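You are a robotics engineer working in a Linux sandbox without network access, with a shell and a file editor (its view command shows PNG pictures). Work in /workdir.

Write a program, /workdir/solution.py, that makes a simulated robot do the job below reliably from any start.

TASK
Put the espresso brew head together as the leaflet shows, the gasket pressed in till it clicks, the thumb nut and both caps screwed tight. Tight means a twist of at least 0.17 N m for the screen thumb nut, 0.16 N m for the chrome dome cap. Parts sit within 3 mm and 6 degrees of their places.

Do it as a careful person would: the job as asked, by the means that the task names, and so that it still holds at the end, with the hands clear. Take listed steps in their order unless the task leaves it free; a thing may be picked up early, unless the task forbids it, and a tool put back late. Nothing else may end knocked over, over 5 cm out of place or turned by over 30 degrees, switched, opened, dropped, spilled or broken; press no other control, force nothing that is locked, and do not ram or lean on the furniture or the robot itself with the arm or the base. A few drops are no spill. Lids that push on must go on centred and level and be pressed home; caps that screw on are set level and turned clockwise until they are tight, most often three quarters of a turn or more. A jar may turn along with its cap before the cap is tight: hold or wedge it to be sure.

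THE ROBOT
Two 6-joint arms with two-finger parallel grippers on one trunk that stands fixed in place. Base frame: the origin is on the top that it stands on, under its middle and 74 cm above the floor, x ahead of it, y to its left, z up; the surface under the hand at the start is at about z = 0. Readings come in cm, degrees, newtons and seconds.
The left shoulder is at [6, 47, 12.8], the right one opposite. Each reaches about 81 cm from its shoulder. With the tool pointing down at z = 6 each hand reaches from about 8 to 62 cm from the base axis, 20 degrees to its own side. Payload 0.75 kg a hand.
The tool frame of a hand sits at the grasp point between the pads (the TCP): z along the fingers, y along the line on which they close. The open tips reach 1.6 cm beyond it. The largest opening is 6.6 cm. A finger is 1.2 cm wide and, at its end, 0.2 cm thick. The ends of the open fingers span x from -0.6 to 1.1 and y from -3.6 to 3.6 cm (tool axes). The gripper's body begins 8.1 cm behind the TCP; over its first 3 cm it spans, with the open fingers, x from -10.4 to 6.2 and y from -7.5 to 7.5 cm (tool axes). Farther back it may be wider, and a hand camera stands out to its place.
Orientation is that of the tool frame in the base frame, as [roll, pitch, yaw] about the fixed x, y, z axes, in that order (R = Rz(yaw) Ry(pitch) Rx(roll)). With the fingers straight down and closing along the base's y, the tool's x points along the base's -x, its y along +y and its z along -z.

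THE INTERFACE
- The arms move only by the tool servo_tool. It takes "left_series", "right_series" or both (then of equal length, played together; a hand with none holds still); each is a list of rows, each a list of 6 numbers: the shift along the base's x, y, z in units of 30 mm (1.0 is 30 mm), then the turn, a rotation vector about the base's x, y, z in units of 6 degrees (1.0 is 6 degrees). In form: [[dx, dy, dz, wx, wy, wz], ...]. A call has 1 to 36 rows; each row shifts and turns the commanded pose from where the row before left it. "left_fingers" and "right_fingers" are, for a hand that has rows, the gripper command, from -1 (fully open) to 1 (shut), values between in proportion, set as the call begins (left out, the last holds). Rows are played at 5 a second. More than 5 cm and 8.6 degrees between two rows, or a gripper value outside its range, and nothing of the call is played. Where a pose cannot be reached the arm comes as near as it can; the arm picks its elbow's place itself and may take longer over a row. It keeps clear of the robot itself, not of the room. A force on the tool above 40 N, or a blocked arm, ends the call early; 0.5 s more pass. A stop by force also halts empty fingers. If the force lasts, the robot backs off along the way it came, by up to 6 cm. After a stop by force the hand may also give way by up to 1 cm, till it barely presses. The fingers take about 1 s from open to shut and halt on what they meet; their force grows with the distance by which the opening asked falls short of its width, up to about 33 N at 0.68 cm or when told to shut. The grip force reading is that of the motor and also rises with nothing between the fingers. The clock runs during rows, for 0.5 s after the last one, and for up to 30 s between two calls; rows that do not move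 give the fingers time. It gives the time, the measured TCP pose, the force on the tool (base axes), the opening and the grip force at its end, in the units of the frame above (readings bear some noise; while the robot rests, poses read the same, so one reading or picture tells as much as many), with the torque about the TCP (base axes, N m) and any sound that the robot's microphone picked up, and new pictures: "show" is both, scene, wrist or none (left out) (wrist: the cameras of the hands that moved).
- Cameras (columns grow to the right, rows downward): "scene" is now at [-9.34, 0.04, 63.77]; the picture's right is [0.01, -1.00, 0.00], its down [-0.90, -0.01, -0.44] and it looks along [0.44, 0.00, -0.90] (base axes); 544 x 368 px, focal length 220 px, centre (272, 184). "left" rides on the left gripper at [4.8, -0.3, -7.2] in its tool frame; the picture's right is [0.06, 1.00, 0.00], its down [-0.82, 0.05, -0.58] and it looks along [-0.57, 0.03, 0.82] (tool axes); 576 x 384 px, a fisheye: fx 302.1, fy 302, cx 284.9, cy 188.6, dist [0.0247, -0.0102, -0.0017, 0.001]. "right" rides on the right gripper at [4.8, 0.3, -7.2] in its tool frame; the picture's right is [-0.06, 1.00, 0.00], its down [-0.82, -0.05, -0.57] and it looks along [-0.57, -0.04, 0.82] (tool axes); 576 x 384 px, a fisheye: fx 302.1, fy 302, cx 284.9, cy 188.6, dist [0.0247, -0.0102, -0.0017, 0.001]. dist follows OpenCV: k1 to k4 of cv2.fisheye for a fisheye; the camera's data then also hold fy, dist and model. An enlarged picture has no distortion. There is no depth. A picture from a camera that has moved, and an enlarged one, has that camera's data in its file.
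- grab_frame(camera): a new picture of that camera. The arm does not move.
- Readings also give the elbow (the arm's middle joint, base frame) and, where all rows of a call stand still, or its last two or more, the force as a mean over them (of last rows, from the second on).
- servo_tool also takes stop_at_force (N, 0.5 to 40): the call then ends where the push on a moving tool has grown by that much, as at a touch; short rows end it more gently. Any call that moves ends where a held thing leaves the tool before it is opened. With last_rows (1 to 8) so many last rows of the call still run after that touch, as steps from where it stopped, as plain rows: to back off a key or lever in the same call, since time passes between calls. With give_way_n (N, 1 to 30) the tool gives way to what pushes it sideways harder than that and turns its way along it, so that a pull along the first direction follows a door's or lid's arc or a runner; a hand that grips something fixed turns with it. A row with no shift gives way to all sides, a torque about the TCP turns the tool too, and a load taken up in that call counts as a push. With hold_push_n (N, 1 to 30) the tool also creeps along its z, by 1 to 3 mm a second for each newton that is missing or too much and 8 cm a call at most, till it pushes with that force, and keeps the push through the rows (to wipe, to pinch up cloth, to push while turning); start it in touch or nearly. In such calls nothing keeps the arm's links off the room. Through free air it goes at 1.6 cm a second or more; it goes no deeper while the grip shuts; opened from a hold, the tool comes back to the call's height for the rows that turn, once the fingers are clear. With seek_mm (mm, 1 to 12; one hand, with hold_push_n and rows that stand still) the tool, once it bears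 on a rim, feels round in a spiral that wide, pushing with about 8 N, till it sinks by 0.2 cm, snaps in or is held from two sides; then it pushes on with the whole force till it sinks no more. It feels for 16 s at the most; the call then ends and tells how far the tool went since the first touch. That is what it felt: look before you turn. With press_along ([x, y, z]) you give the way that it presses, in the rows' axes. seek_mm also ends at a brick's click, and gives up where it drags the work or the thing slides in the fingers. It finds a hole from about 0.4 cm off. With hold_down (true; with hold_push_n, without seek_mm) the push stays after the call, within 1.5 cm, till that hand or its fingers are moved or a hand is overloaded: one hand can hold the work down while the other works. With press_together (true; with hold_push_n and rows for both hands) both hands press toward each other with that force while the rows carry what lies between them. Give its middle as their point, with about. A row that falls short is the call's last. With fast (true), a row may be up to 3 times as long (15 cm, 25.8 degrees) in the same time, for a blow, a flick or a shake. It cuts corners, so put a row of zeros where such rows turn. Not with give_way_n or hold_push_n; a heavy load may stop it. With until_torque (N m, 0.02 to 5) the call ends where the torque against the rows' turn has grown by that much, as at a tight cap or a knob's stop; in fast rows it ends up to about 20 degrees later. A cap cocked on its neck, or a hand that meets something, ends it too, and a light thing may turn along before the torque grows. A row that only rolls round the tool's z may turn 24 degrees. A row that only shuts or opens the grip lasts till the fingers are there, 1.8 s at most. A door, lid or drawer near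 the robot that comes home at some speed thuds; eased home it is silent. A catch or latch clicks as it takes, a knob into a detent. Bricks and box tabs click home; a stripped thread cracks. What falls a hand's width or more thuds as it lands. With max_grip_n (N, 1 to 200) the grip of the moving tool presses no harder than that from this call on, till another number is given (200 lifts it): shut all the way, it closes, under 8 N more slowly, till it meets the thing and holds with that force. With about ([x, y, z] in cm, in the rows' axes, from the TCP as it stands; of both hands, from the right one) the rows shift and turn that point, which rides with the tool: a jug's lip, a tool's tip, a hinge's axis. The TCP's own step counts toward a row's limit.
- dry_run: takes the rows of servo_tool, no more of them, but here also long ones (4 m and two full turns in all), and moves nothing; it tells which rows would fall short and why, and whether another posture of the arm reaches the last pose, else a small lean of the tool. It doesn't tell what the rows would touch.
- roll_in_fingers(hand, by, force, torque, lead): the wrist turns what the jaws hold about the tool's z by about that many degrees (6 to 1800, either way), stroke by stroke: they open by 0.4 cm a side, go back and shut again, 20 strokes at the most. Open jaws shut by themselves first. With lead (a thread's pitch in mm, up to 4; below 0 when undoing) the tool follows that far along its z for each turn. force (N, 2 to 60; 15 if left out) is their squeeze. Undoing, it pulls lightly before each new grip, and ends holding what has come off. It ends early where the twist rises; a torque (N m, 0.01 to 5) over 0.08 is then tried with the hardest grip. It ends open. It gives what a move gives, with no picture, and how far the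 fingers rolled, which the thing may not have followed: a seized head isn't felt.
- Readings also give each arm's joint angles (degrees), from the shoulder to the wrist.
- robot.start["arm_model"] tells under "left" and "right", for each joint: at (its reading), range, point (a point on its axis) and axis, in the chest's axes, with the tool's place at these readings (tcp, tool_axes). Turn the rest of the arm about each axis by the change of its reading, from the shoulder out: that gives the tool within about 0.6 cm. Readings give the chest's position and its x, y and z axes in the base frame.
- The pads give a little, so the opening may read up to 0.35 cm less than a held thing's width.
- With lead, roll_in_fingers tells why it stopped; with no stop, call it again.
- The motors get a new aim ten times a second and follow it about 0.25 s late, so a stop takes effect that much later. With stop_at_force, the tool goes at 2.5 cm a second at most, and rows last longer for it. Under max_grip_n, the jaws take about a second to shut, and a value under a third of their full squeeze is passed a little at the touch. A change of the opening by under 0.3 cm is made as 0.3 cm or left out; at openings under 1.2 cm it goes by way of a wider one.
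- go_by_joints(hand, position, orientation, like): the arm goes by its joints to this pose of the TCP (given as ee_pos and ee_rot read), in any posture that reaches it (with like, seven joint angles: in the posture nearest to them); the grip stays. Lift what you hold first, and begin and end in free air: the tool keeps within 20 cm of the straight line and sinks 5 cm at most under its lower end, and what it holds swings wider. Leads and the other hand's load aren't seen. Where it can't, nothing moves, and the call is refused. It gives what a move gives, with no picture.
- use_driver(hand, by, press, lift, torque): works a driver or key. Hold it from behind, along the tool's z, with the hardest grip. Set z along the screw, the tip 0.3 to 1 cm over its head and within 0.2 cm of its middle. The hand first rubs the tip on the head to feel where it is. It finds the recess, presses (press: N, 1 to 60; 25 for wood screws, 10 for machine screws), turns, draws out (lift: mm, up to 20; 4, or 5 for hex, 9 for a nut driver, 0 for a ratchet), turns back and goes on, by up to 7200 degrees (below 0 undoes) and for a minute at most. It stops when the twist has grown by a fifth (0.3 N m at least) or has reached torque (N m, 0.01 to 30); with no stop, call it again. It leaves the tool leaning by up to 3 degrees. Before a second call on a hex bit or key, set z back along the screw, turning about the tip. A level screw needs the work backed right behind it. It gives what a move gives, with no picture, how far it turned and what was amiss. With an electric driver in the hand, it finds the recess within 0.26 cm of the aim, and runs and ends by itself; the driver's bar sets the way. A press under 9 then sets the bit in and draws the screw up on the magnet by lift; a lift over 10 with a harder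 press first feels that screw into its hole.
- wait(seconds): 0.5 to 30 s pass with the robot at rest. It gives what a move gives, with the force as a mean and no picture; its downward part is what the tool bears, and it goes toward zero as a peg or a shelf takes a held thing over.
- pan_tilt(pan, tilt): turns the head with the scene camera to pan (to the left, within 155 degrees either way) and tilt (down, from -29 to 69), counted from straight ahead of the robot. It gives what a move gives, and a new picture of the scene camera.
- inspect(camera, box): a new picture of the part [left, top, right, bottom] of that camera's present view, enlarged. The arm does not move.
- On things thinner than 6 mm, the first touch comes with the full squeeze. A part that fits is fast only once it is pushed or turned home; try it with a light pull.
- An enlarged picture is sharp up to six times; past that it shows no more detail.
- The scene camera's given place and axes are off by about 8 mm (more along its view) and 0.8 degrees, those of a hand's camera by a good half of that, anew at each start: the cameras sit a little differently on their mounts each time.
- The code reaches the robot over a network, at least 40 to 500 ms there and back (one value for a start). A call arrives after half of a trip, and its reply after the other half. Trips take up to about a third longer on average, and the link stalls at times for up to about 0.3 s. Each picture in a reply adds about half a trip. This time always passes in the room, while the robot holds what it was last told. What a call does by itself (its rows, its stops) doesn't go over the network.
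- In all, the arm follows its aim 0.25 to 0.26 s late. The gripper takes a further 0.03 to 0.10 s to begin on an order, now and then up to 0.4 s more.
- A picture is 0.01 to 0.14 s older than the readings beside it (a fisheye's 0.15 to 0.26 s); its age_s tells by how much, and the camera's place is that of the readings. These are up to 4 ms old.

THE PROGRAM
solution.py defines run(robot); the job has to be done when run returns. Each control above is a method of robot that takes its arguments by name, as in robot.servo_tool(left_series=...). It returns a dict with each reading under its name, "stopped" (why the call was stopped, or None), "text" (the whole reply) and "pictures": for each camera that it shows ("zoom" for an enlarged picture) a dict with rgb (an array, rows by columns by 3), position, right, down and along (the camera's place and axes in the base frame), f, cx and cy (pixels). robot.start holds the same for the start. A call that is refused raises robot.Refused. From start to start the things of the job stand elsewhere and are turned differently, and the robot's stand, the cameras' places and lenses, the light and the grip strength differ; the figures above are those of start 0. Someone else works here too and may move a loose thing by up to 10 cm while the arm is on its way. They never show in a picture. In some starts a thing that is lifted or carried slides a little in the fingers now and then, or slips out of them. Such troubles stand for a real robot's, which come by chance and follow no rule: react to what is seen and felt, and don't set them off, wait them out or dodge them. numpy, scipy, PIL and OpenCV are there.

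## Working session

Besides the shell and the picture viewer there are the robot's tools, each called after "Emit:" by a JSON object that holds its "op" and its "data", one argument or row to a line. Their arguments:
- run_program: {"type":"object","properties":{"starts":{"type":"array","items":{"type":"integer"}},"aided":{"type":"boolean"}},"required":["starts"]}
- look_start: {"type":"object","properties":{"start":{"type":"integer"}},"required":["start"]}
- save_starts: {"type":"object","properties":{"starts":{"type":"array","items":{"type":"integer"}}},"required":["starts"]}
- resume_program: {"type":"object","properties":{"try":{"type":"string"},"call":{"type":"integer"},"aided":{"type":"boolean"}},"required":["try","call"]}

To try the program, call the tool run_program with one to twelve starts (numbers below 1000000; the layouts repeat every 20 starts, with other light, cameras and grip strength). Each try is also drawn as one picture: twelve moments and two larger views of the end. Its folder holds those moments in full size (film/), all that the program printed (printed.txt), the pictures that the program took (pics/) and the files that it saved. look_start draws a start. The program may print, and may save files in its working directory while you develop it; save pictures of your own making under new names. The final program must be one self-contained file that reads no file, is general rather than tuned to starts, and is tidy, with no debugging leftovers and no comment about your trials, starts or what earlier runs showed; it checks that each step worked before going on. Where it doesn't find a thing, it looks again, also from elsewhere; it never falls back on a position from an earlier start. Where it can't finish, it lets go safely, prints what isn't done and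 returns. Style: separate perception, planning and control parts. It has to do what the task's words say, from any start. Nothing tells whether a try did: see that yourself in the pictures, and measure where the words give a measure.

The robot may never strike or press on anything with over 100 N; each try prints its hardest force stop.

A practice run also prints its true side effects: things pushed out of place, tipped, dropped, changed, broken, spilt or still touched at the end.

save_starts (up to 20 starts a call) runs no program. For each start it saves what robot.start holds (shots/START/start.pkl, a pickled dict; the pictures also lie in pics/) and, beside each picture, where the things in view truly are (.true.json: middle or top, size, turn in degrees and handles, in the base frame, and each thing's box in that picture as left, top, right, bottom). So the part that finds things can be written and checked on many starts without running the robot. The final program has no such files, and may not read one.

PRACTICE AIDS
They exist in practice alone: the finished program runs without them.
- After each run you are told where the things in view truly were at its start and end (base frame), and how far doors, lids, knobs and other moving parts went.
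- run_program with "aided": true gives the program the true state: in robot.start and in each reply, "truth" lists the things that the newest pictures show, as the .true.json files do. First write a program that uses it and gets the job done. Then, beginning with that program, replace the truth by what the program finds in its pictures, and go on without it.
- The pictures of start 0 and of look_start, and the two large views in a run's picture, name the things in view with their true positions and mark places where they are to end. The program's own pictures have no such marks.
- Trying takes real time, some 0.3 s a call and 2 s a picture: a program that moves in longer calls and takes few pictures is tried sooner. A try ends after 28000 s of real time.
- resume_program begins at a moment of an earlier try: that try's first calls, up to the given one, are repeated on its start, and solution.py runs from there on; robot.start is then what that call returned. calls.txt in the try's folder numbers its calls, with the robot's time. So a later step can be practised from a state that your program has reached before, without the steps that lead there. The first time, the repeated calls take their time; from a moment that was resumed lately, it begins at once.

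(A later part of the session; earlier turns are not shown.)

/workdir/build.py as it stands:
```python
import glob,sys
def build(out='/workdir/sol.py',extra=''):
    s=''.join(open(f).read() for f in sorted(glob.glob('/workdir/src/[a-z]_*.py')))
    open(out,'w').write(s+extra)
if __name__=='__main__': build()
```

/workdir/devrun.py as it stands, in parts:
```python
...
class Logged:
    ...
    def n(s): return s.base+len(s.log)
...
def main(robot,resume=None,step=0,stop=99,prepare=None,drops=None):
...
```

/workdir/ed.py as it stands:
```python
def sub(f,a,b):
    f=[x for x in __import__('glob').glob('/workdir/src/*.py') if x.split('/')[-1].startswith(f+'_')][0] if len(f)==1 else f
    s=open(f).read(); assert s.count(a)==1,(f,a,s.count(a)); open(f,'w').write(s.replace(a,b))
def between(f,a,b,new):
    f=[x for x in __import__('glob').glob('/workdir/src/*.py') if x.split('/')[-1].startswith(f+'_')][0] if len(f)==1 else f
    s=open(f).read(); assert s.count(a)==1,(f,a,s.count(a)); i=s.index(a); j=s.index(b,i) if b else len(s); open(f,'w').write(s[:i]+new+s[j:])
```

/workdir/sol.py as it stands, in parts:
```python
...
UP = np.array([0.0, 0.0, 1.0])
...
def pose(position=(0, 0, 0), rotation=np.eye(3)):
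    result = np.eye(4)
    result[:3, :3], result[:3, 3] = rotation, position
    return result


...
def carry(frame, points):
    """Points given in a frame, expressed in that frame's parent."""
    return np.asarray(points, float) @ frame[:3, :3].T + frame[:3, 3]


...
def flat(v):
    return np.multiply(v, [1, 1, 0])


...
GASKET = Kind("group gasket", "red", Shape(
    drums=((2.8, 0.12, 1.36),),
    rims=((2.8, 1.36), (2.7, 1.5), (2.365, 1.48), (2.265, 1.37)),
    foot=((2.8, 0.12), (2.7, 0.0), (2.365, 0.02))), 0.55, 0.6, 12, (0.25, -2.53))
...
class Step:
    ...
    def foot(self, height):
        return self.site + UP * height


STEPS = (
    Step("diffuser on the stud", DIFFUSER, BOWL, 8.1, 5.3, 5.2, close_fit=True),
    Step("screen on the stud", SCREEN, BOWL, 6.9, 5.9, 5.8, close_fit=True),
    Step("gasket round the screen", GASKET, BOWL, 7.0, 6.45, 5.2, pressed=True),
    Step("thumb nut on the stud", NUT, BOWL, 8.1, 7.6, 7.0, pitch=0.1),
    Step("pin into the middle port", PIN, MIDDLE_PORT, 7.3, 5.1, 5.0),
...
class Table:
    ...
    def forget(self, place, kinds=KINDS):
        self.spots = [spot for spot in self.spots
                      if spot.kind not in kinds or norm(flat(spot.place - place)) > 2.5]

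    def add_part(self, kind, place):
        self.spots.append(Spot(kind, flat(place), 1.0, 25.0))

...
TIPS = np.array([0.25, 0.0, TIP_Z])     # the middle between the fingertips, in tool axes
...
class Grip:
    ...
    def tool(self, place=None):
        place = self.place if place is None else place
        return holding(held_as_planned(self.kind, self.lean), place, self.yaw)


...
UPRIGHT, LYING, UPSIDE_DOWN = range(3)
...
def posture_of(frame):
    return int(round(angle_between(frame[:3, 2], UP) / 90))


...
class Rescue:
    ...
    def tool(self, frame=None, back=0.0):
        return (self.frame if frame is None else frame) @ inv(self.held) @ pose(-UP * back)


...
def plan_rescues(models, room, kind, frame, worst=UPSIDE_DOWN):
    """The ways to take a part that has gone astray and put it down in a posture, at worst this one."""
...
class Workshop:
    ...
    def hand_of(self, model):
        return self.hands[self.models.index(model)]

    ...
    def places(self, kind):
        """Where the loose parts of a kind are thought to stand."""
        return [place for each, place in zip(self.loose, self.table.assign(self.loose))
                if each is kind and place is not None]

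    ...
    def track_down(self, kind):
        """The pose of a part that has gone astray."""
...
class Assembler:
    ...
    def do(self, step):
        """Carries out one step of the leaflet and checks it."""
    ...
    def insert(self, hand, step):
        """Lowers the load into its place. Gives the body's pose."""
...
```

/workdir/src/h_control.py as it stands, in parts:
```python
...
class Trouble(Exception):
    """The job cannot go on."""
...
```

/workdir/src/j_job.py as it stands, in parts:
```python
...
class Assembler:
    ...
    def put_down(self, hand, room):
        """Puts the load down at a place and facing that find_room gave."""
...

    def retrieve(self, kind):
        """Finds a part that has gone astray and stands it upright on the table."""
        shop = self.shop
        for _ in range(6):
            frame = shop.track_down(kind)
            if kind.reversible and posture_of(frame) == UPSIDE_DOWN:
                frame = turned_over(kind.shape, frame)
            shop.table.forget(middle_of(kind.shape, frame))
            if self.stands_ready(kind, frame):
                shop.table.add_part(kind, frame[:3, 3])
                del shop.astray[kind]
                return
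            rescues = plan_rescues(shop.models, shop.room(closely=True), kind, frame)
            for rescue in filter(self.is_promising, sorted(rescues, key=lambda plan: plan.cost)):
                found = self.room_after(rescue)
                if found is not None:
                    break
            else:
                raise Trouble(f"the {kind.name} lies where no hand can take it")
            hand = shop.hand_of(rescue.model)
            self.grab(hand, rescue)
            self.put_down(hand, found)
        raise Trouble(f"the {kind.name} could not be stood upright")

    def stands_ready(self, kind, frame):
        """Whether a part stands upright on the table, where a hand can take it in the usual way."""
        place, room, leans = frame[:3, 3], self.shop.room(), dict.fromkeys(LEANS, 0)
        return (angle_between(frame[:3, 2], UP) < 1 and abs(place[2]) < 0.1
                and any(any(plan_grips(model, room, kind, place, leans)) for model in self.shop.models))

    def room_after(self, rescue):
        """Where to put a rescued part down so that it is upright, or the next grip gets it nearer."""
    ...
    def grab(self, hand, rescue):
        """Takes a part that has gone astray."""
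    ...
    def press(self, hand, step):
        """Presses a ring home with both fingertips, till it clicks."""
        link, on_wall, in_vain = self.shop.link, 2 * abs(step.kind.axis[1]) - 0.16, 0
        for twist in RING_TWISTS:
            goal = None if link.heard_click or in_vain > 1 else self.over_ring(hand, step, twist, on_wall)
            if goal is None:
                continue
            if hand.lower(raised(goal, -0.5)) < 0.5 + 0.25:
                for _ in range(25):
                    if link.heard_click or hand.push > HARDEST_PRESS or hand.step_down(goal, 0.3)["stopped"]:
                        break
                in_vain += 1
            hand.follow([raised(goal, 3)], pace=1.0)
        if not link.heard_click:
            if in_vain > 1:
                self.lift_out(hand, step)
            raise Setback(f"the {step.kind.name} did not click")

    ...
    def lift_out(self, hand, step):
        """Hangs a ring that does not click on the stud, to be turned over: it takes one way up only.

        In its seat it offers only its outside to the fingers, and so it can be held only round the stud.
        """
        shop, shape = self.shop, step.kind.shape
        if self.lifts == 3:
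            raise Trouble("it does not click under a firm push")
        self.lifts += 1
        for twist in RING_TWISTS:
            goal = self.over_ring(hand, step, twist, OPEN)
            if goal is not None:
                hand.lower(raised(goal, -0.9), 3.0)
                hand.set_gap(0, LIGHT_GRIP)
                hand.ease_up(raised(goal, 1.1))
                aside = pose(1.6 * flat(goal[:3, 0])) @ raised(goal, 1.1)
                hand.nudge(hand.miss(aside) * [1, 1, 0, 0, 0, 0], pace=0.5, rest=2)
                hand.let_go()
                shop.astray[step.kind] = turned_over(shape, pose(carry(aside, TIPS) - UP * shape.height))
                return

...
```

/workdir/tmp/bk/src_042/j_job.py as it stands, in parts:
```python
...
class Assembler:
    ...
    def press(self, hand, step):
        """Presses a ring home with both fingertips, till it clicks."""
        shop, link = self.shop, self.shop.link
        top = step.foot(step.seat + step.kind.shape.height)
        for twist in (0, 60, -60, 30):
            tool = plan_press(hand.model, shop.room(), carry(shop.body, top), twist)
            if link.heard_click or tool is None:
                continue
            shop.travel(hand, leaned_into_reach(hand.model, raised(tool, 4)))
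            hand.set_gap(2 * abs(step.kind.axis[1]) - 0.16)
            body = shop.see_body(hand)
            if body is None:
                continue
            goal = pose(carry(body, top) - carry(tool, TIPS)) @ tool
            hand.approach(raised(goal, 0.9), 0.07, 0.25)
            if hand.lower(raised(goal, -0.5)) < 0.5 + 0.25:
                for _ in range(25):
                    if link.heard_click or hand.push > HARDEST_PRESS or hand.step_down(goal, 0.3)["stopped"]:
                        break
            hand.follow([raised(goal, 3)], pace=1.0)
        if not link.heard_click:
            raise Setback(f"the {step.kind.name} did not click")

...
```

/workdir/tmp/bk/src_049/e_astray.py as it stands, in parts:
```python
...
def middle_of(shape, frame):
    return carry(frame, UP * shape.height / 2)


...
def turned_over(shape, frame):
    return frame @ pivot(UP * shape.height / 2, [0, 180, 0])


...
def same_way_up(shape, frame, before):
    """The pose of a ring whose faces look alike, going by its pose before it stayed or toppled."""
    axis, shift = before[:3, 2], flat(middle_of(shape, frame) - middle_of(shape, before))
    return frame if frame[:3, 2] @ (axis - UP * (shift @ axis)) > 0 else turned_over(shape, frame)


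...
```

```bash
cd /workdir && cp -r src tmp/bk/src_058 && cat > solution.py <<'EOF'
import sys; sys.path.insert(0,'/workdir')
import devrun
from devrun import *
def prepare(r,shop,a):
    a.do(STEPS[0]); a.do(STEPS[1])
    place=shop.places(GASKET)[0]
    shop.astray[GASKET]=turned_over(GASKET.shape,pose(place))
    print('FLIP INJECTED',place)
def run(robot): devrun.main(robot,resume=None,step=2,stop=4,prepare=prepare)
EOF
cp solution.py tmp/flip_solution.py; cat src/e_astray.py | head -120
```

```text
# ======================================================================================
# Perception: parts that have gone astray and may lie any way up
# ======================================================================================

# A look is a pair of a view and its camera's pose.


def middle_of(shape, frame):
    return carry(frame, UP * shape.height / 2)


def aimed(shape, frame, axis):
    """A round thing's pose, turned about its middle till its axis has a given direction."""
    return pivot(middle_of(shape, frame), turn_onto(frame[:3, 2], axis + 1e-5)) @ frame


def turned_over(shape, frame):
    return frame @ pivot(UP * shape.height / 2, [0, 180, 0])


def floor_under(point, body):
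    """The height of the table, or of the board where a point is over it."""
    return BOARD_TOP * (np.abs(carry(inv(body), flat(point))) < BOARD).all()


def hide_brew_head(view, frame, fitted):
    for low, high in BODY_BOXES:
        view.cover(carry(frame, box_corners(*zip(low, high)) + [[0, 0, BOARD_TOP], [0, 0, 0]] * 4), 0.1)
    for place, radius, top in body_posts(fitted):
        rims = np.concatenate([round_edge(radius, z)[::4, 0] for z in (BOARD_TOP, top)])
        view.cover(carry(frame, flat(place) + rims), 0.1)


def suspects_in(view, camera, kind, body):
    """The blobs on the table and the board, as (middle, how like the part in size and colour)."""
    tint, bare = tints(view)
    usual = kind.shape.radius * (2 * kind.shape.radius + kind.shape.height)
    for mask in (~bare, stands_out(tint, bare)):
        for hull, colour in blobs_in(view, mask, tint):
            ray = camera[:3, :3] @ view.rays(centre_of(hull))
            if unit(ray)[2] < -0.5:
                floor = floor_under(camera[:3, 3] + ray * (BOARD_TOP - camera[2, 3]) / ray[2], body)
                depth = (floor + 1.1 - camera[2, 3]) / ray[2]
                size = cv2.contourArea(hull) * (depth / view.focal) ** 2 / usual
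                likeness = np.exp(-np.log(size) ** 2) * (1.0 if colour == kind.colour else 0.25)
                yield camera[:3, 3] + ray * depth, likeness


def gather(suspects):
    """Joins the suspects that lie together, as (middle, summed likeness)."""
    groups = []
    for point, likeness in sorted(suspects, key=lambda suspect: -suspect[1]):
        near = [group for group in groups if norm(group[0][0] - point) < 2.2]
        if near:
            near[0].append((point, likeness))
        elif likeness > 0.05:
            groups.append([(point, likeness)])
    return [(np.average(points, axis=0, weights=weights), sum(weights))
            for points, weights in (zip(*group) for group in groups)]


def band(view, frame, shape, margin):
    """Evenly spaced pixels round a thing's silhouette, a margin outside it or (negative) inside."""
    drums = [(radius + margin, low - margin, top + margin) for radius, low, top in shape.drums]
    hull = silhouette(view, frame, drums)[:, 0]
    hull = np.r_[hull, hull[:1]]
    way = np.r_[0, np.cumsum(norm(np.diff(hull, axis=0), axis=1))]
    return np.float32([np.interp(np.linspace(0, way[-1], 30), way, each) for each in hull.T]).T


def grain_outline(shape, eye):
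    """The lines along which a part shows edges: its outline, its ribs and a coil's turns."""
    radius, bottom, top = shape.drums[0]
    lines = [round_outline(replace(shape, wire=0.0), eye)]
    if shape.wire:
        rings = np.concatenate([round_edge(*rim) for rim in shape.rims])
        shown = rings[:, 2] @ unit(eye) > 0.7 * norm(unit(eye)[:2])
        lines = [rings[shown | (np.abs(rings[:, 0, 2] - shape.height * (eye[2] > 0)) < 0.1)]]
    for side in (towards(heading(eye) + angle) for angle in (-50, -25, 0, 25, 50) if shape.ribbed):
        count = int(20 * norm(unit(eye)[:2]) ** 2)
        lines.append(straight_edge(radius * side + UP * (bottom + 0.3),
                                   radius * side + UP * (top - 0.3), side, count))
    return np.concatenate(lines)


class Scan:
    """Scores a round part's poses in one look, for all offsets of its middle from a point."""

    STEP, BLUR = 0.14, 0.07

    def __init__(self, look, shape, middle, offsets):
        (self.view, self.camera), self.shape = look, shape
        seen = carry(inv(self.camera), middle)
        size, pixel = self.view.focal / seen[2], self.view.pixels(seen)
        moved = (self.view.pixels(carry(inv(self.camera), middle + offsets)) - pixel) / size
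        self.steps = np.arange(-np.abs(moved).max(), np.abs(moved).max() + self.STEP, self.STEP)
        self.cells = np.round((moved - self.steps[0]) / self.STEP).astype(int) @ [1, len(self.steps)]
        self.shifts = np.float32(size * square_grid(self.steps))
        extent = size * (self.steps[-1] + shape.radius + shape.height / 2)
        blur = 0.04 if shape.wire else self.BLUR
        self.grain = Grain(self.view, pixel - extent, pixel + extent, blur * size, shape.wire > 0)
        solid = np.float32(stands_out(*tints(self.view)) * self.view.free)
        self.solid = cv2.GaussianBlur(solid, (0, 0), self.BLUR * size)

    def scores(self, frame):
        """Edges have to run along the part's outline, and the background has to end there."""
        seen = inv(self.camera) @ frame
        outline = grain_outline(self.shape, inv(seen)[:3, 3])
        inside, outside = (band(self.view, seen, self.shape, margin) + self.shifts[:, None]
                           for margin in (-0.15, 0.25))
        contrast = (self.view.sample(inside, self.solid) - self.view.sample(outside, self.solid)).mean(1)
        scores = self.grain.along(seen, outline[::len(outline) // 90 + 1], self.shifts) + 0.5 * contrast
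        return cv2.dilate(scores.reshape(len(self.steps), -1), np.ones((3, 3))).ravel()[self.cells]


class Finder:
    """Finds a round part's pose near a guess, in one or more close looks."""
```

Emit:
{"op": "run_program", "data": {
  "starts": [2,5,11,16],
  "aided": true
}}

```text
start 2: the program ran to its end; ended at 1146 s after 629 calls; force stops 0; side effects: none; picture: runs/058_start2/film.png
truly, at the start (base frame, cm): brew head body middle [29.2, -5.3, 4.1], turned -132.0 degrees; brass diffuser middle [9.8, 10.2, 0.8], turned 113.0 degrees; shower screen middle [27.1, 21.5, 0.6], turned -47.0 degrees; brass valve pin middle [20.7, -41.0, 2.0], turned -132.0 degrees; valve spring middle [13.1, -25.6, 1.2], turned -179.0 degrees; blue jet filter middle [13.4, -18.4, 2.0], turned 157.0 degrees; group gasket middle [34.4, 32.2, 0.8], turned 67.0 degrees; screen thumb nut middle [15.4, 21.2, 0.7], turned 10.0 degrees; chrome dome cap middle [30.0, -26.9, 1.7], turned 52.0 degrees; chrome dome cap middle [8.1, -31.3, 1.7], turned 15.0 degrees; leaflet middle [59.0, -5.9, 13.3], turned -97.0 degrees
truly, at the end (base frame, cm): brew head body middle [29.2, -5.3, 4.1], turned -132.0 degrees; brass diffuser middle [32.8, -1.3, 6.0], turned 93.0 degrees; shower screen middle [32.8, -1.3, 6.4], turned -56.0 degrees; brass valve pin middle [20.7, -41.0, 2.0], turned -132.0 degrees; valve spring middle [13.1, -25.6, 1.2], turned -179.0 degrees; blue jet filter middle [13.4, -18.4, 2.0], turned 157.0 degrees; group gasket middle [32.8, -1.2, 6.6], turned 97.0 degrees; screen thumb nut middle [15.4, 21.2, 0.7], turned 10.0 degrees; chrome dome cap middle [30.0, -26.9, 1.7], turned 52.0 degrees; chrome dome cap middle [8.1, -31.3, 1.7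], turned 15.0 degrees; leaflet middle [59.0, -5.9, 13.3], turned -97.0 degrees
                                                                                                                                                                                                                                                                                                                                                                                                                                                                                                                                                                                                                                                                                                                                                                                                                                                                                                                                                                                                                                                                                                                                                                                                                                                                                                                                                                                                                                                                                                                                                                                                                                                                                                                                                                                                                                                                                                                                                                                                                                                                                                                                                                                                                                                                                                                                                                                                                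                                                                                                                                                        
calls 629 pics 107 cpu 167

start 5: the program ran to its end; ended at 1531 s after 938 calls; force stops 0; side effects: none; picture: runs/058_start5/film.png
truly, at the start (base frame, cm): brew head body middle [42.4, 0.9, 4.1], turned -91.0 degrees; brass diffuser middle [38.2, 29.3, 0.8], turned 82.0 degrees; shower screen middle [20.1, 35.2, 0.6], turned -149.0 degrees; brass valve pin middle [39.0, -36.6, 2.0], turned 63.0 degrees; valve spring middle [12.5, -35.9, 1.2], turned -20.0 degrees; blue jet filter middle [22.4, -16.1, 2.0], turned -85.0 degrees; group gasket middle [23.8, 21.1, 0.8], turned 71.0 degrees; screen thumb nut middle [59.9, 15.8, 0.7], turned -101.0 degrees; chrome dome cap middle [26.7, -10.2, 1.7], turned 116.0 degrees; chrome dome cap middle [44.1, -17.4, 1.7], turned 5.0 degrees; leaflet middle [66.4, -12.3, 13.3], turned -75.0 degrees
truly, at the end (base frame, cm): brew head body middle [42.2, 1.0, 4.1], turned -90.0 degrees; brass diffuser middle [42.1, 6.5, 6.0], turned 62.0 degrees; shower screen middle [42.1, 6.6, 6.4], turned -142.0 degrees; brass valve pin middle [39.0, -36.6, 2.0], turned 63.0 degrees; valve spring middle [12.5, -35.9, 1.2], turned -20.0 degrees; blue jet filter middle [22.4, -16.1, 2.0], turned -85.0 degrees; group gasket middle [42.1, 6.5, 6.0], turned -77.0 degrees; screen thumb nut middle [42.1, 6.5, 7.7], turned -135.0 degrees; chrome dome cap middle [26.7, -10.2, 1.7], turned 116.0 degrees; chrome dome cap middle [44.1, -17.4, 1.7], turned 5.0 degrees
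                                                                                                                                                                                                                                                                                                                                                                                                                                                                                                                                                                                                                                                                                                                                                                                                                                                                                                                                                                                                                                                                                                                                                                                                                                                                                                                                                                                                                                                                                                                                                                                                                                                                                                                                                                                                                                                                                                                                                                                                                                                                                                                                                                                                                                                                                                                                                                                                                                                                                                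                                                                        
calls 938 pics 164 cpu 208

start 11: the program ran to its end; ended at 1391 s after 811 calls; force stops 1, the hardest at 41 N; side effects: none; picture: runs/058_start11/film.png
truly, at the start (base frame, cm): brew head body middle [27.8, -0.7, 4.1], turned -2.0 degrees; brass diffuser middle [5.8, 21.6, 0.8], turned 27.0 degrees; shower screen middle [33.6, 32.6, 0.6], turned 30.0 degrees; brass valve pin middle [3.8, -14.7, 2.0], turned 13.0 degrees; valve spring middle [33.5, -44.2, 1.2], turned 122.0 degrees; blue jet filter middle [37.4, -13.9, 2.0], turned 141.0 degrees; group gasket middle [27.3, 12.7, 0.8], turned -135.0 degrees; screen thumb nut middle [11.5, 4.5, 0.7], turned 24.0 degrees; chrome dome cap middle [13.4, -21.5, 1.7], turned 108.0 degrees; chrome dome cap middle [32.9, -29.3, 1.7], turned -153.0 degrees; leaflet middle [57.5, -5.9, 13.3], turned -93.0 degrees
truly, at the end (base frame, cm): brew head body middle [27.4, 0.5, 4.1], turned -9.0 degrees; shower screen middle [22.0, 1.3, 6.4], turned -21.0 degrees; brass valve pin middle [3.8, -14.7, 2.0], turned 13.0 degrees; valve spring middle [33.5, -44.2, 1.2], turned 122.0 degrees; blue jet filter middle [37.4, -13.9, 2.0], turned 141.0 degrees; group gasket middle [21.9, 1.4, 6.0], turned -119.0 degrees; screen thumb nut middle [21.9, 1.4, 7.7], turned -5.0 degrees; chrome dome cap middle [13.4, -21.5, 1.7], turned 108.0 degrees; chrome dome cap middle [32.9, -29.3, 1.7], turned -153.0 degrees
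                                                                                                                                                                                                                                                                                                                                                                                                                                                                                                                                                                                                                                                                                                                                                                                                                                                                                                                                                                                                                                                                                                                                                                                                                                                                                                                                                                                                                                                                                                                                                                                                                                                                                                                                                                                                                                                                                                                                                                                                                                                                                                                                                                                                                                                                                                                                                                                                                                                                                                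                                                                        
calls 811 pics 142 cpu 185

start 16: the program ran to its end; ended at 1346 s after 748 calls; force stops 0; side effects: none; picture: runs/058_start16/film.png
truly, at the start (base frame, cm): brew head body middle [32.4, -5.2, 4.1], turned 75.0 degrees; brass diffuser middle [19.1, 1.8, 0.8], turned -168.0 degrees; shower screen middle [25.4, 13.1, 0.6], turned 45.0 degrees; brass valve pin middle [21.0, -35.1, 2.0], turned 129.0 degrees; valve spring middle [11.4, -23.1, 1.2], turned 157.0 degrees; blue jet filter middle [42.6, -21.3, 2.0], turned 150.0 degrees; group gasket middle [25.6, 28.5, 0.8], turned -144.0 degrees; screen thumb nut middle [14.7, 15.4, 0.7], turned 31.0 degrees; chrome dome cap middle [26.8, -29.6, 1.7], turned 168.0 degrees; chrome dome cap middle [32.6, -37.3, 1.7], turned -24.0 degrees; leaflet middle [56.3, -8.5, 13.3], turned -90.0 degrees
truly, at the end (base frame, cm): brew head body middle [32.4, -5.3, 4.1], turned 75.0 degrees; brass diffuser middle [31.0, -10.5, 6.0], turned 172.0 degrees; shower screen middle [31.0, -10.5, 6.4], turned -94.0 degrees; brass valve pin middle [21.0, -35.1, 2.0], turned 129.0 degrees; valve spring middle [11.4, -23.1, 1.2], turned 157.0 degrees; blue jet filter middle [42.6, -21.3, 2.0], turned 150.0 degrees; group gasket middle [31.0, -10.6, 6.0], turned 2.0 degrees; screen thumb nut middle [31.0, -10.6, 7.7], turned -2.0 degrees; chrome dome cap middle [26.8, -29.6, 1.7], turned 168.0 degrees; chrome dome cap middle [32.6, -37.3, 1.7], turned -24.0 degrees
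                                                                                                                                                                                                                                                                                                                                                                                                                                                                                                                                                                                                                                                                                                                                                                                                                                                                                                                                                                                                                                                                                                                                                                                                                                                                                                                                                                                                                                                                                                                                                                                                                                                                                                                                                                                                                                                                                                                                                                                                                                                                                                                                                                                                                                                                                                                                                                                                                                                                                                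                                                                        
calls 748 pics 136 cpu 155
```

```bash
cd /workdir && sed -n '/FLIP/,$p' runs/058_start2/printed.txt | cut -c1-210 | grep -v '^ *$' | grep -v ' load \| part \| body ' | head -90
```

```text
FLIP INJECTED [34.47 32.28  0.  ]
== CK 2 call 136 t 228.8 cpu 23
STEP 2 gasket round the screen
  151 suspects False [[34.0, 32.0], [30.0, 6.0]]
  167 examine [34.35 32.5   1.1 ] 2.15 [34.21 32.43  0.65] tilt 0 yaw 109 T[34.4, 32.2] z[0.0, 1.5] tilt0 cpu 33
  167 TRACKED group gasket [34.21 32.43  0.75] tilt 180 yaw 45
 169 grab left group gasket cost 8.9 width 0.6 -> posture 1 stance [  33.25  -31.29    2.04 -123.51   19.88   30.02] cpu 42
  173 stray 0.67 [34.19 32.48  0.62] tilt 180 yaw -75 T[34.4, 32.2] z[0.0, 1.5] tilt0
  176 stray 0.54 [34.16 32.49  0.67] tilt 180 yaw 22 T[34.4, 32.2] z[0.0, 1.5] tilt0
 179 grabbed None gap 0.59
   !! call 181 play<follow<travel<put_down ['stopped in row 5 (left hand): the held thing left the tool; the commanded pose is now the measured one']
   setback in put_down : the group gasket has gone astray
Setback: the group gasket has gone astray.
  196 suspects False [[36.0, 31.0], [30.0, 5.0], [4.0, 4.0]]
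  212 examine [36.3  31.48  1.1 ] 2.09 [36.22 31.43  0.66] tilt 0 yaw 128 T[36.4, 31.2] z[0.0, 1.5] tilt0 cpu 53
  212 TRACKED group gasket [36.22 31.43  0.75] tilt 180 yaw 45
 214 grab left group gasket cost 9.8 width 0.6 -> posture 1 stance [  36.46  -28.78    2.25 -126.03  -25.88  -35.58] cpu 62
  218 stray 0.47 [36.18 31.34  0.58] tilt 178 yaw 25 T[36.4, 31.2] z[0.0, 1.5] tilt0
  221 stray 0.33 [35.63 31.04  0.51] tilt 178 yaw 13 T[36.4, 31.2] z[0.0, 1.5] tilt0
 229 grabbed None gap 0.59
  240 lowered left 0.35 miss [ 0.11 -0.03] push 5.7
 244 PUT DOWN left [47.27 36.14  7.44]
  259 suspects False [[45.0, 34.0]]
  275 examine [45.14 33.67  1.1 ] 1.37 [44.83 33.59  2.71] tilt 90 yaw -167 T[45.0, 33.5] z[-0.9, 6.5] tilt90 yaw-77.0 cpu 72
  275 TRACKED group gasket [44.83 33.59  2.8 ] tilt 90 yaw -167
 277 grab left group gasket cost 2.7 width 0.6 -> posture 0 stance [  41.32  -23.07    3.63 -143.96   32.34   23.54] cpu 73
  281 stray 0.50 [44.7  33.58  2.64] tilt 89 yaw -168 T[45.0, 33.5] z[-0.9, 6.5] tilt90 yaw-77.0
  284 stray 0.39 [44.69 33.56  2.69] tilt 90 yaw -168 T[45.0, 33.5] z[-0.9, 6.5] tilt90 yaw-77.0
 292 grabbed None gap 0.53
  303 lowered left 0.56 miss [-0.19  0.09] push 8.5
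 306 PUT DOWN left [45.41 37.18  6.3 ]
  321 suspects False [[46.0, 35.0], [57.0, 17.0], [37.0, 5.0]]
  337 examine [45.67 34.78  1.1 ] 2.16 [45.54 34.72  0.67] tilt 0 yaw 87 T[45.7, 34.6] z[0.0, 1.5] tilt180 yaw111.0 cpu 84
  337 TRACKED group gasket [45.54 34.72  0.75] tilt 0 yaw 45
== CK 1 call 337 t 604.5 cpu 84
STEP 1 screen on the stud
  345 onbody 0.83 [0.08 0.07 0.02] at 5.85 tilt 0.3 T[32.9, -1.3] z[5.8, 7.0] tilt0
  351 onbody 0.84 [ 0.02  0.1  -0.09] at 5.85 tilt 0.1 T[32.9, -1.3] z[5.8, 7.0] tilt0
  357 onbody 0.68 [ 0.01 -0.   -0.03] at 5.85 tilt 1.4 T[32.9, -1.3] z[5.8, 7.0] tilt0
  361 onbody 0.77 [0.03 0.   0.08] at 5.80 tilt 1.9 T[32.9, -1.3] z[5.8, 7.0] tilt0
 364 take left group gasket [45.54 34.72  0.  ]  twist 0 lean 0 cost 0.5
  395 lowered left 0.23 miss [-0.08  0.03] push 1.4
  416 lowered left 0.38 miss [0.04 0.03] push 0.8
  449 lowered left 0.45 miss [0.05 0.06] push -0.6
  481 lowered left -0.06 miss [-0.08  0.08] push 0.8
   !! call 495 play<nudge<step_down<ease_up ['stopped in row 4 (left hand): the held thing left the tool; the commanded pose is now the measured one']
   setback in press : the group gasket did not click
Setback: the group gasket did not click.
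  506 onbody 0.33 None at 5.83  T[32.9, -1.1] z[4.9, 8.4] tilt164 yaw96.0
  512 onbody 0.37 None at 5.83  T[32.9, -1.1] z[4.9, 8.4] tilt164 yaw96.0
  518 onbody 0.26 None at 5.83  T[32.9, -1.1] z[4.9, 8.4] tilt164 yaw96.0
  535 suspects False []
  552 examine [32.95 -1.09  6.8 ] 1.81 [32.99 -0.99  6.5 ] tilt 164 yaw -141 T[32.9, -1.1] z[4.9, 8.4] tilt164 yaw96.0 cpu 126
  552 TRACKED group gasket [32.99 -0.99  6.5 ] tilt 164 yaw -141
 556 grab left group gasket cost 34.9 width 0.6 -> posture 1 stance [  56.72  -62.34    8.39 -115.06   19.51   17.09] cpu 131
  561 stray 0.62 [32.84 -0.86  6.51] tilt 164 yaw -142 T[32.9, -1.1] z[4.9, 8.4] tilt164 yaw96.0
  564 stray 0.71 [32.8  -0.82  6.53] tilt 164 yaw -140 T[32.9, -1.1] z[4.9, 8.4] tilt164 yaw96.0
 572 grabbed None gap 0.53
   !! call 574 play<follow<travel<put_down ['stopped in row 4 (left hand): the held thing left the tool; the commanded pose is now the measured one']
   setback in put_down : the group gasket has gone astray
Setback: the group gasket has gone astray.
  583 onbody 0.32 None at 5.83  T[32.8, -1.2] z[4.9, 8.4] tilt165 yaw97.0
  589 onbody 0.28 None at 5.83  T[32.8, -1.2] z[4.9, 8.4] tilt165 yaw97.0
  595 onbody 0.27 None at 5.83  T[32.8, -1.2] z[4.9, 8.4] tilt165 yaw97.0
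  612 suspects False []
  629 examine [32.97 -1.08  6.8 ] 1.50 [32.96 -1.01  5.96] tilt 171 yaw -151 T[32.8, -1.2] z[4.9, 8.4] tilt165 yaw97.0 cpu 164
  629 TRACKED group gasket [32.96 -1.01  5.96] tilt 171 yaw -151
CRASH Traceback (most recent call last):
  File "/workdir/devrun.py", line 149, in main
    for s in STEPS[step:stop]: a.do(s)
                               ~~~~^^^
  File "/workdir/devrun.py", line 69, in g
    try: out=f(*a,**k)
             ~^^^^^^^^
  File "/workdir/sol.py", line 2175, in do
                                                                  ~~~~~~~~~~^^^^^^
  File "/workdir/sol.py", line 2205, in fetch
    self.retrieve(step.kind)
    ~~~~~~~~~~~~~^^^^^^^^^^^
  File "/workdir/sol.py", line 2318, in retrieve
    raise Trouble(f"the {kind.name} lies where no hand can take it")
sol.Trouble: the group gasket lies where no hand can take it
calls 629 pics 107 cpu 167
```

```bash
cd /workdir && cat > /tmp/e.py <<'EOF'
from ed import *
sub('j','self.retrieve(step.kind)','self.retrieve(step)')
between('j','    def retrieve(self, kind):','    def stands_ready(','''    def retrieve(self, step):
        """Finds a part that has gone astray and stands it upright on the table."""
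        shop, kind = self.shop, step.kind
        for _ in range(8):
            frame = shop.track_down(kind)
            if kind.reversible and posture_of(frame) == UPSIDE_DOWN:
                frame = turned_over(kind.shape, frame)
            middle = middle_of(kind.shape, frame)
            shop.table.forget(middle)
            if self.stands_ready(kind, frame):
                shop.table.add_part(kind, frame[:3, 3])
                del shop.astray[kind]
                return
            rescue, room = self.choose_rescue(kind, frame)
            if rescue is not None:
                hand = shop.hand_of(rescue.model)
                self.grab(hand, rescue)
                self.put_down(hand, room)
            elif step.pressed and norm(flat(middle - carry(shop.body, step.site))) < 1:
                self.lift_out(shop.at_work, step)
            else:
                raise Trouble(f"the {kind.name} lies where no hand can take it")
        raise Trouble(f"the {kind.name} could not be stood upright")

    def choose_rescue(self, kind, frame):
        """The best grip on a part that has gone astray, and where to put it down; or two Nones."""
        rescues = plan_rescues(self.shop.models, self.shop.room(closely=True), kind, frame)
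        for rescue in filter(self.is_promising, sorted(rescues, key=lambda plan: plan.cost)):
            room = self.room_after(rescue)
            if room is not None:
                return rescue, room
        return None, None

''')
sub('j','''            if in_vain > 1:
                self.lift_out(hand, step)''','''            if in_vain > 1:     # it takes one way up only
                shop.astray[step.kind] = turned_over(step.kind.shape, shop.astray[step.kind])
                self.lift_out(hand, step)''')
sub('j','''        link, on_wall, in_vain = self.shop.link, 2 * abs(step.kind.axis[1]) - 0.16, 0''','''        shop, link = self.shop, self.shop.link
        on_wall, in_vain = 2 * abs(step.kind.axis[1]) - 0.16, 0''')
sub('j','''        """Hangs a ring that does not click on the stud, to be turned over: it takes one way up only.
''','''        """Lifts a ring out of its seat and hangs it on the stud, where it can be taken by its wall.
''')
sub('j','''        if self.lifts == 3:
            raise Trouble("it does not click under a firm push")''','''        if self.lifts == 5:
            raise Trouble("it does not click into its seat")''')
sub('j','''                shop.astray[step.kind] = turned_over(shape, pose(carry(aside, TIPS) - UP * shape.height))
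''','''                hanging = pose(carry(aside, TIPS) - UP * shape.height)
                shop.astray[step.kind] = same_way_up(shape, hanging, shop.astray[step.kind])
''')
EOF
cat ed.py; PYTHONPATH=. python3 /tmp/e.py; python3 build.py; grep -n -A8 'def same_way_up' src/e_astray.py; grep -n -A22 'def ease_up' src/h_control.py; sed -n '/def retrieve/,/def stands_ready/p' src/j_job.py | tail -5
```

```text
def sub(f,a,b):
    f=[x for x in __import__('glob').glob('/workdir/src/*.py') if x.split('/')[-1].startswith(f+'_')][0] if len(f)==1 else f
    s=open(f).read(); assert s.count(a)==1,(f,a,s.count(a)); open(f,'w').write(s.replace(a,b))
def between(f,a,b,new):
    f=[x for x in __import__('glob').glob('/workdir/src/*.py') if x.split('/')[-1].startswith(f+'_')][0] if len(f)==1 else f
    s=open(f).read(); assert s.count(a)==1,(f,a,s.count(a)); i=s.index(a); j=s.index(b,i) if b else len(s); open(f,'w').write(s[:i]+new+s[j:])
198:def same_way_up(shape, frame, before):
199-    """The pose of a ring whose faces look alike, going by its pose before it stayed or toppled."""
200-    axis, shift = before[:3, 2], flat(middle_of(shape, frame) - middle_of(shape, before))
201-    return frame if frame[:3, 2] @ (axis - UP * (shift @ axis)) > 0 else turned_over(shape, frame)
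202-
203-
204-def come_to_rest(kind, frame, body):
205-    """A pose made exact where the part plainly stands or lies on the table or the board."""
206-    shape, axis = kind.shape, frame[:3, 2]
179:    def ease_up(self, goal):
180-        """Steps straight up to a pose, swaying a little so that nothing clings to what it holds."""
181-        for count in range(30):
182-            if self.miss(goal)[2] < 0.05:
183-                break
184-            self.step_down(pose(0.25 * towards(150 * count)) @ goal, -0.2)
185-
186-    def rise(self, height):
187-        top = self.tool[2, 3] + height
188-        for _ in range(3):
189-            goal = raised(self.model.true_pose(self.command), top + 0.1 - self.tool[2, 3])
190-            self.follow([leaned_into_reach(self.model, goal, 0.5)], pace=1.5, rest=2)
191-            if self.tool[2, 3] > top - 0.6:
192-                break
193-
194-    def seek(self):
195-        """Feels round for a hole under the load and pushes the load into it."""
196-        self.play([], rest=2, hold_push_n=4, seek_mm=3)
197-        self.command = self.reading
198-
199-    def stroke(self, held, angle, torque, **options):
200-        """Turns a gripped part clockwise, yielding sideways. Gives how far, and if it resisted."""
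201-        start, first = self.command, self.reading
            if room is not None:
                return rescue, room
        return None, None

    def stands_ready(self, kind, frame):
```

```bash
cd /workdir && cat > solution.py <<'EOF'
import sys; sys.path.insert(0,'/workdir')
import devrun
from devrun import *
def prepare(r,shop,a):
    for h in shop.hands: h.command=h.reading; h.load=None
    h=shop.at_work=min(shop.hands,key=lambda h:h.tool[2,3])
    shop.table.forget(np.array([34.4,32.2,0]))
    shop.astray[GASKET]=turned_over(GASKET.shape,shop.body@pose(STEPS[2].foot(5.9)))
    old=a.choose_rescue; n=[0]
    def first_none(kind,frame):
        n[0]+=1
        return (None,None) if n[0]==1 else old(kind,frame)
    a.choose_rescue=first_none
def run(robot): devrun.main(robot,resume='058_start2',step=2,stop=3,prepare=prepare)
EOF
```

```text
(no output)
```

Emit:
{"op": "resume_program", "data": {
  "try": "058_start2",
  "call": 595,
  "aided": true
}}

```text
start 2: the program ran to its end; ended at 1941 s after 437 calls; force stops 0; side effects: none; picture: runs/059_start2/film.png
truly, at the start (base frame, cm): brew head body middle [29.2, -5.3, 4.1], turned -132.0 degrees; brass diffuser middle [9.8, 10.2, 0.8], turned 113.0 degrees; shower screen middle [27.1, 21.5, 0.6], turned -47.0 degrees; brass valve pin middle [20.7, -41.0, 2.0], turned -132.0 degrees; valve spring middle [13.1, -25.6, 1.2], turned -179.0 degrees; blue jet filter middle [13.4, -18.4, 2.0], turned 157.0 degrees; group gasket middle [34.4, 32.2, 0.8], turned 67.0 degrees; screen thumb nut middle [15.4, 21.2, 0.7], turned 10.0 degrees; chrome dome cap middle [30.0, -26.9, 1.7], turned 52.0 degrees; chrome dome cap middle [8.1, -31.3, 1.7], turned 15.0 degrees; leaflet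 middle [59.0, -5.9, 13.3], turned -97.0 degrees
truly, at the end (base frame, cm): brew head body middle [29.2, -5.3, 4.1], turned -132.0 degrees; brass diffuser middle [32.9, -1.2, 6.0], turned 92.0 degrees; shower screen middle [32.8, -1.2, 6.4], turned 138.0 degrees; brass valve pin middle [20.7, -41.0, 2.0], turned -132.0 degrees; valve spring middle [13.1, -25.6, 1.2], turned -179.0 degrees; blue jet filter middle [13.4, -18.4, 2.0], turned 157.0 degrees; group gasket middle [32.8, -1.2, 6.0], turned -125.0 degrees; screen thumb nut middle [15.4, 21.2, 0.7], turned 10.0 degrees; chrome dome cap middle [30.0, -26.9, 1.7], turned 52.0 degrees; chrome dome cap middle [8.1, -31.3, 1.7], turned 15.0 degrees
                                                                                                                                                                                                                                                                                                                                                                                                                                                                                                                                                                                                                                                                                                                                                                                                                                                                                                                                                                                                                                                                                                                                                                                                                                                                                                                                                                                                                                                                                                                                                                                                                                                                                                                                                 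                                                                                                                                                                                                                                                                                                                                                                                                                                                                                                                                                                                                                                                                                                                                                                                                                        
calls 573 pics 75 cpu 170
```

```bash
cd /workdir && cut -c1-190 runs/059_start2/printed.txt | grep -v '^ *$' | grep -v ' load \| part \| body ' | head -70
```

```text
== CK 2 call 136 t 1076.7 cpu 1
STEP 2 gasket round the screen
  142 onbody 0.31 None at 5.83  T[32.8, -1.2] z[4.9, 8.4] tilt165 yaw97.0
  148 onbody 0.31 None at 5.83  T[32.8, -1.2] z[4.9, 8.4] tilt165 yaw97.0
  154 onbody 0.30 None at 5.83  T[32.8, -1.2] z[4.9, 8.4] tilt165 yaw97.0
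  169 suspects False []
  184 examine [32.95 -1.06  6.8 ] 1.49 [32.86 -0.96  6.22] tilt 170 yaw -134 T[32.8, -1.2] z[4.9, 8.4] tilt165 yaw97.0 cpu 34
  184 TRACKED group gasket [32.86 -0.96  6.22] tilt 170 yaw -134
  202 lowered left -0.03 miss [0.02 0.01] push 1.2
  237 suspects False []
  252 examine [32.96 -1.09  6.8 ] 2.05 [32.24 -1.96  6.96] tilt 166 yaw 48 T[32.1, -2.1] z[5.5, 8.8] tilt167 yaw94.0 cpu 65
  252 TRACKED group gasket [32.24 -1.96  6.96] tilt 166 yaw 48
 256 grab left group gasket cost 13.5 width 0.6 -> posture 1 stance [  55.19  -64.81    7.69 -171.69   29.     18.58] cpu 76
  261 stray 0.92 [32.01 -1.78  6.99] tilt 166 yaw 47 T[32.1, -2.1] z[5.5, 8.8] tilt167 yaw94.0
  264 stray 0.80 [31.98 -1.76  7.02] tilt 166 yaw 47 T[32.1, -2.1] z[5.5, 8.8] tilt167 yaw94.0
 268 grabbed None gap 0.59
  279 lowered left 0.26 miss [-0.09 -0.07] push 2.6
 282 PUT DOWN left [29.75 48.66  7.94]
  297 suspects False [[32.0, 46.0]]
  313 examine [31.54 45.58  1.1 ] 1.48 [31.26 45.56  2.62] tilt 90 yaw -37 T[31.5, 45.5] z[-0.8, 6.4] tilt90 yaw-127.0 cpu 88
  313 TRACKED group gasket [31.26 45.56  2.8 ] tilt 90 yaw -37
 315 grab left group gasket cost 1.2 width 0.6 -> posture 0 stance [ 27.97  -0.66   3.56 -36.74 -35.26  26.32] cpu 89
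  319 stray 0.60 [31.3  45.6   2.67] tilt 90 yaw -37 T[31.5, 45.5] z[-0.8, 6.4] tilt90 yaw-127.0
  322 stray 0.50 [31.31 45.62  2.74] tilt 90 yaw -37 T[31.5, 45.5] z[-0.8, 6.4] tilt90 yaw-127.0
 325 grabbed None gap 0.56
  335 lowered left 0.69 miss [0.03 0.02] push -0.5
 337 PUT DOWN left [28.18 48.08  6.08]
  352 suspects False [[31.0, 47.0]]
  368 examine [31.03 46.9   1.1 ] 2.17 [30.92 46.83  0.59] tilt 0 yaw 135 T[31.1, 46.8] z[0.0, 1.5] tilt0 cpu 101
  368 TRACKED group gasket [30.92 46.83  0.75] tilt 0 yaw 45
== CK 1 call 368 t 1544.8 cpu 101
STEP 1 screen on the stud
  376 onbody 0.32 None at 5.85  T[32.2, -2.0] z[4.9, 9.1] tilt37 yaw-60.0
  382 onbody 0.27 None at 5.85  T[32.2, -2.0] z[4.9, 9.1] tilt37 yaw-60.0
  388 onbody 0.29 None at 5.85  T[32.2, -2.0] z[4.9, 9.1] tilt37 yaw-60.0
  403 suspects False [[54.0, 15.0], [6.0, 2.0]]
  403 examine [54.12 15.48  1.1 ] 0.00 None T[32.2, -2.0] z[4.9, 9.1] tilt37 yaw-60.0 cpu 108
  403 examine [5.56 2.38 1.1 ] 0.00 None T[32.2, -2.0] z[4.9, 9.1] tilt37 yaw-60.0 cpu 108
  418 examine [32.95 -1.09  6.8 ] 1.71 [32.27 -1.92  6.87] tilt 37 yaw -138 T[32.2, -2.0] z[4.9, 9.1] tilt37 yaw-60.0 cpu 134
  418 TRACKED shower screen [32.27 -1.92  6.87] tilt 37 yaw -138
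 420 grab right shower screen cost 2.2 width 4.4 -> posture 0 stance [ 52.3   59.72   8.33 -18.11   0.     0.  ] cpu 138
  424 stray 0.85 [32.25 -1.96  6.84] tilt 37 yaw -136 T[32.2, -2.0] z[4.9, 9.1] tilt37 yaw-60.0
  427 stray 0.74 [32.25 -1.99  6.77] tilt 35 yaw -136 T[32.2, -2.0] z[4.9, 9.1] tilt37 yaw-60.0
 432 grabbed None gap 4.3
  444 lowered left 0.55 miss [-0.25 -0.04] push 5.0
 447 PUT DOWN right [ 38.58 -17.87   5.51]
  462 suspects False [[39.0, -17.0], [30.0, -27.0], [30.0, -15.0]]
  478 examine [ 39.42 -16.54   1.1 ] 2.02 [ 39.26 -16.64   0.65] tilt 1 yaw 172 T[39.4, -16.6] z[0.0, 1.2] tilt0 cpu 150
  478 TRACKED shower screen [ 39.26 -16.64   0.61] tilt 0 yaw 45
 479 take right shower screen [ 39.26 -16.64   0.  ]  twist 45 lean 0 cost 0.8
  508 lowered left 1.10 miss [0.02 0.01] push 4.4
   !! call 509 play<seek<insert<do ['the right tool went since the first touch: [-0.03, -0.09, -1.21]', 'stopped in row 2 (right hand): it sank and bears again, or is held from two sides; th
  509 SEEK [32.91 -1.19  5.66]
  514 onbody 0.79 [ 0.01 -0.01  0.  ] at 5.80 tilt 1.6 T[32.9, -1.2] z[5.8, 7.0] tilt0
 517 take left group gasket [30.92 46.83  0.  ]  twist 0 lean 0 cost 0.5
  546 lowered left -0.06 miss [-0.01 -0.04] push 0.4
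  560 lowered left 0.52 miss [-0.    0.17] push 9.0
   !! call 568 play<nudge<step_down<press ['heard: snap']
  569 pressed [([-0.4, -0.19, 22.5], 'snap')]
  571 onbody 0.72 [ 0.03  0.01 -0.09] at 5.20 tilt 0.4 T[32.8, -1.2] z[5.2, 6.7] tilt0
dev done
calls 573 pics 75 cpu 170
```

```bash
cd /workdir && awk 'length>110 {print FILENAME": "FNR}' src/*.py; python3 tmp/lint.py | grep -v 'unused local'; python3 build.py && cp sol.py solution.py && cp -r src tmp/bk/src_060 && python3 -c "import solution" && cat rep.py | head -40
```

```text
import sys,glob,re
pat=re.compile(r'^(?!  \d+ (part|load|body|onbody|lowered|stroke|pressed|tighten)| \d+ take|== CK|STEP|calls|\s*$)|SETBACK|RELAY|NONE|None|LOST')
for d in sorted(sum((glob.glob(f'runs/{a.replace("_","_start") if "_" in a else a+"_*"}') for a in sys.argv[1:]),[])):
    L=open(d+'/printed.txt').read().split('\n'); print('##',d[5:],' '.join(re.search(r'tighten (\S+)',l)[1] for l in L if ' tighten ' in l and '!!' not in l), '| lowered',' '.join(re.search(r'left (\S+)',l)[1] for l in L if 'lowered' in l))
    k=0;st=''
    for l in L:
        if l.startswith('STEP'): st=l.split()[1]
        if pat.search(l) and not l.startswith('The brew'):
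            k+=1
            if k<=14: print(' ',st,re.sub(r'\s+',' ',l).replace('; the commanded pose is now the measured one','')[:150])
    if k>14: print('  ...',k)
```

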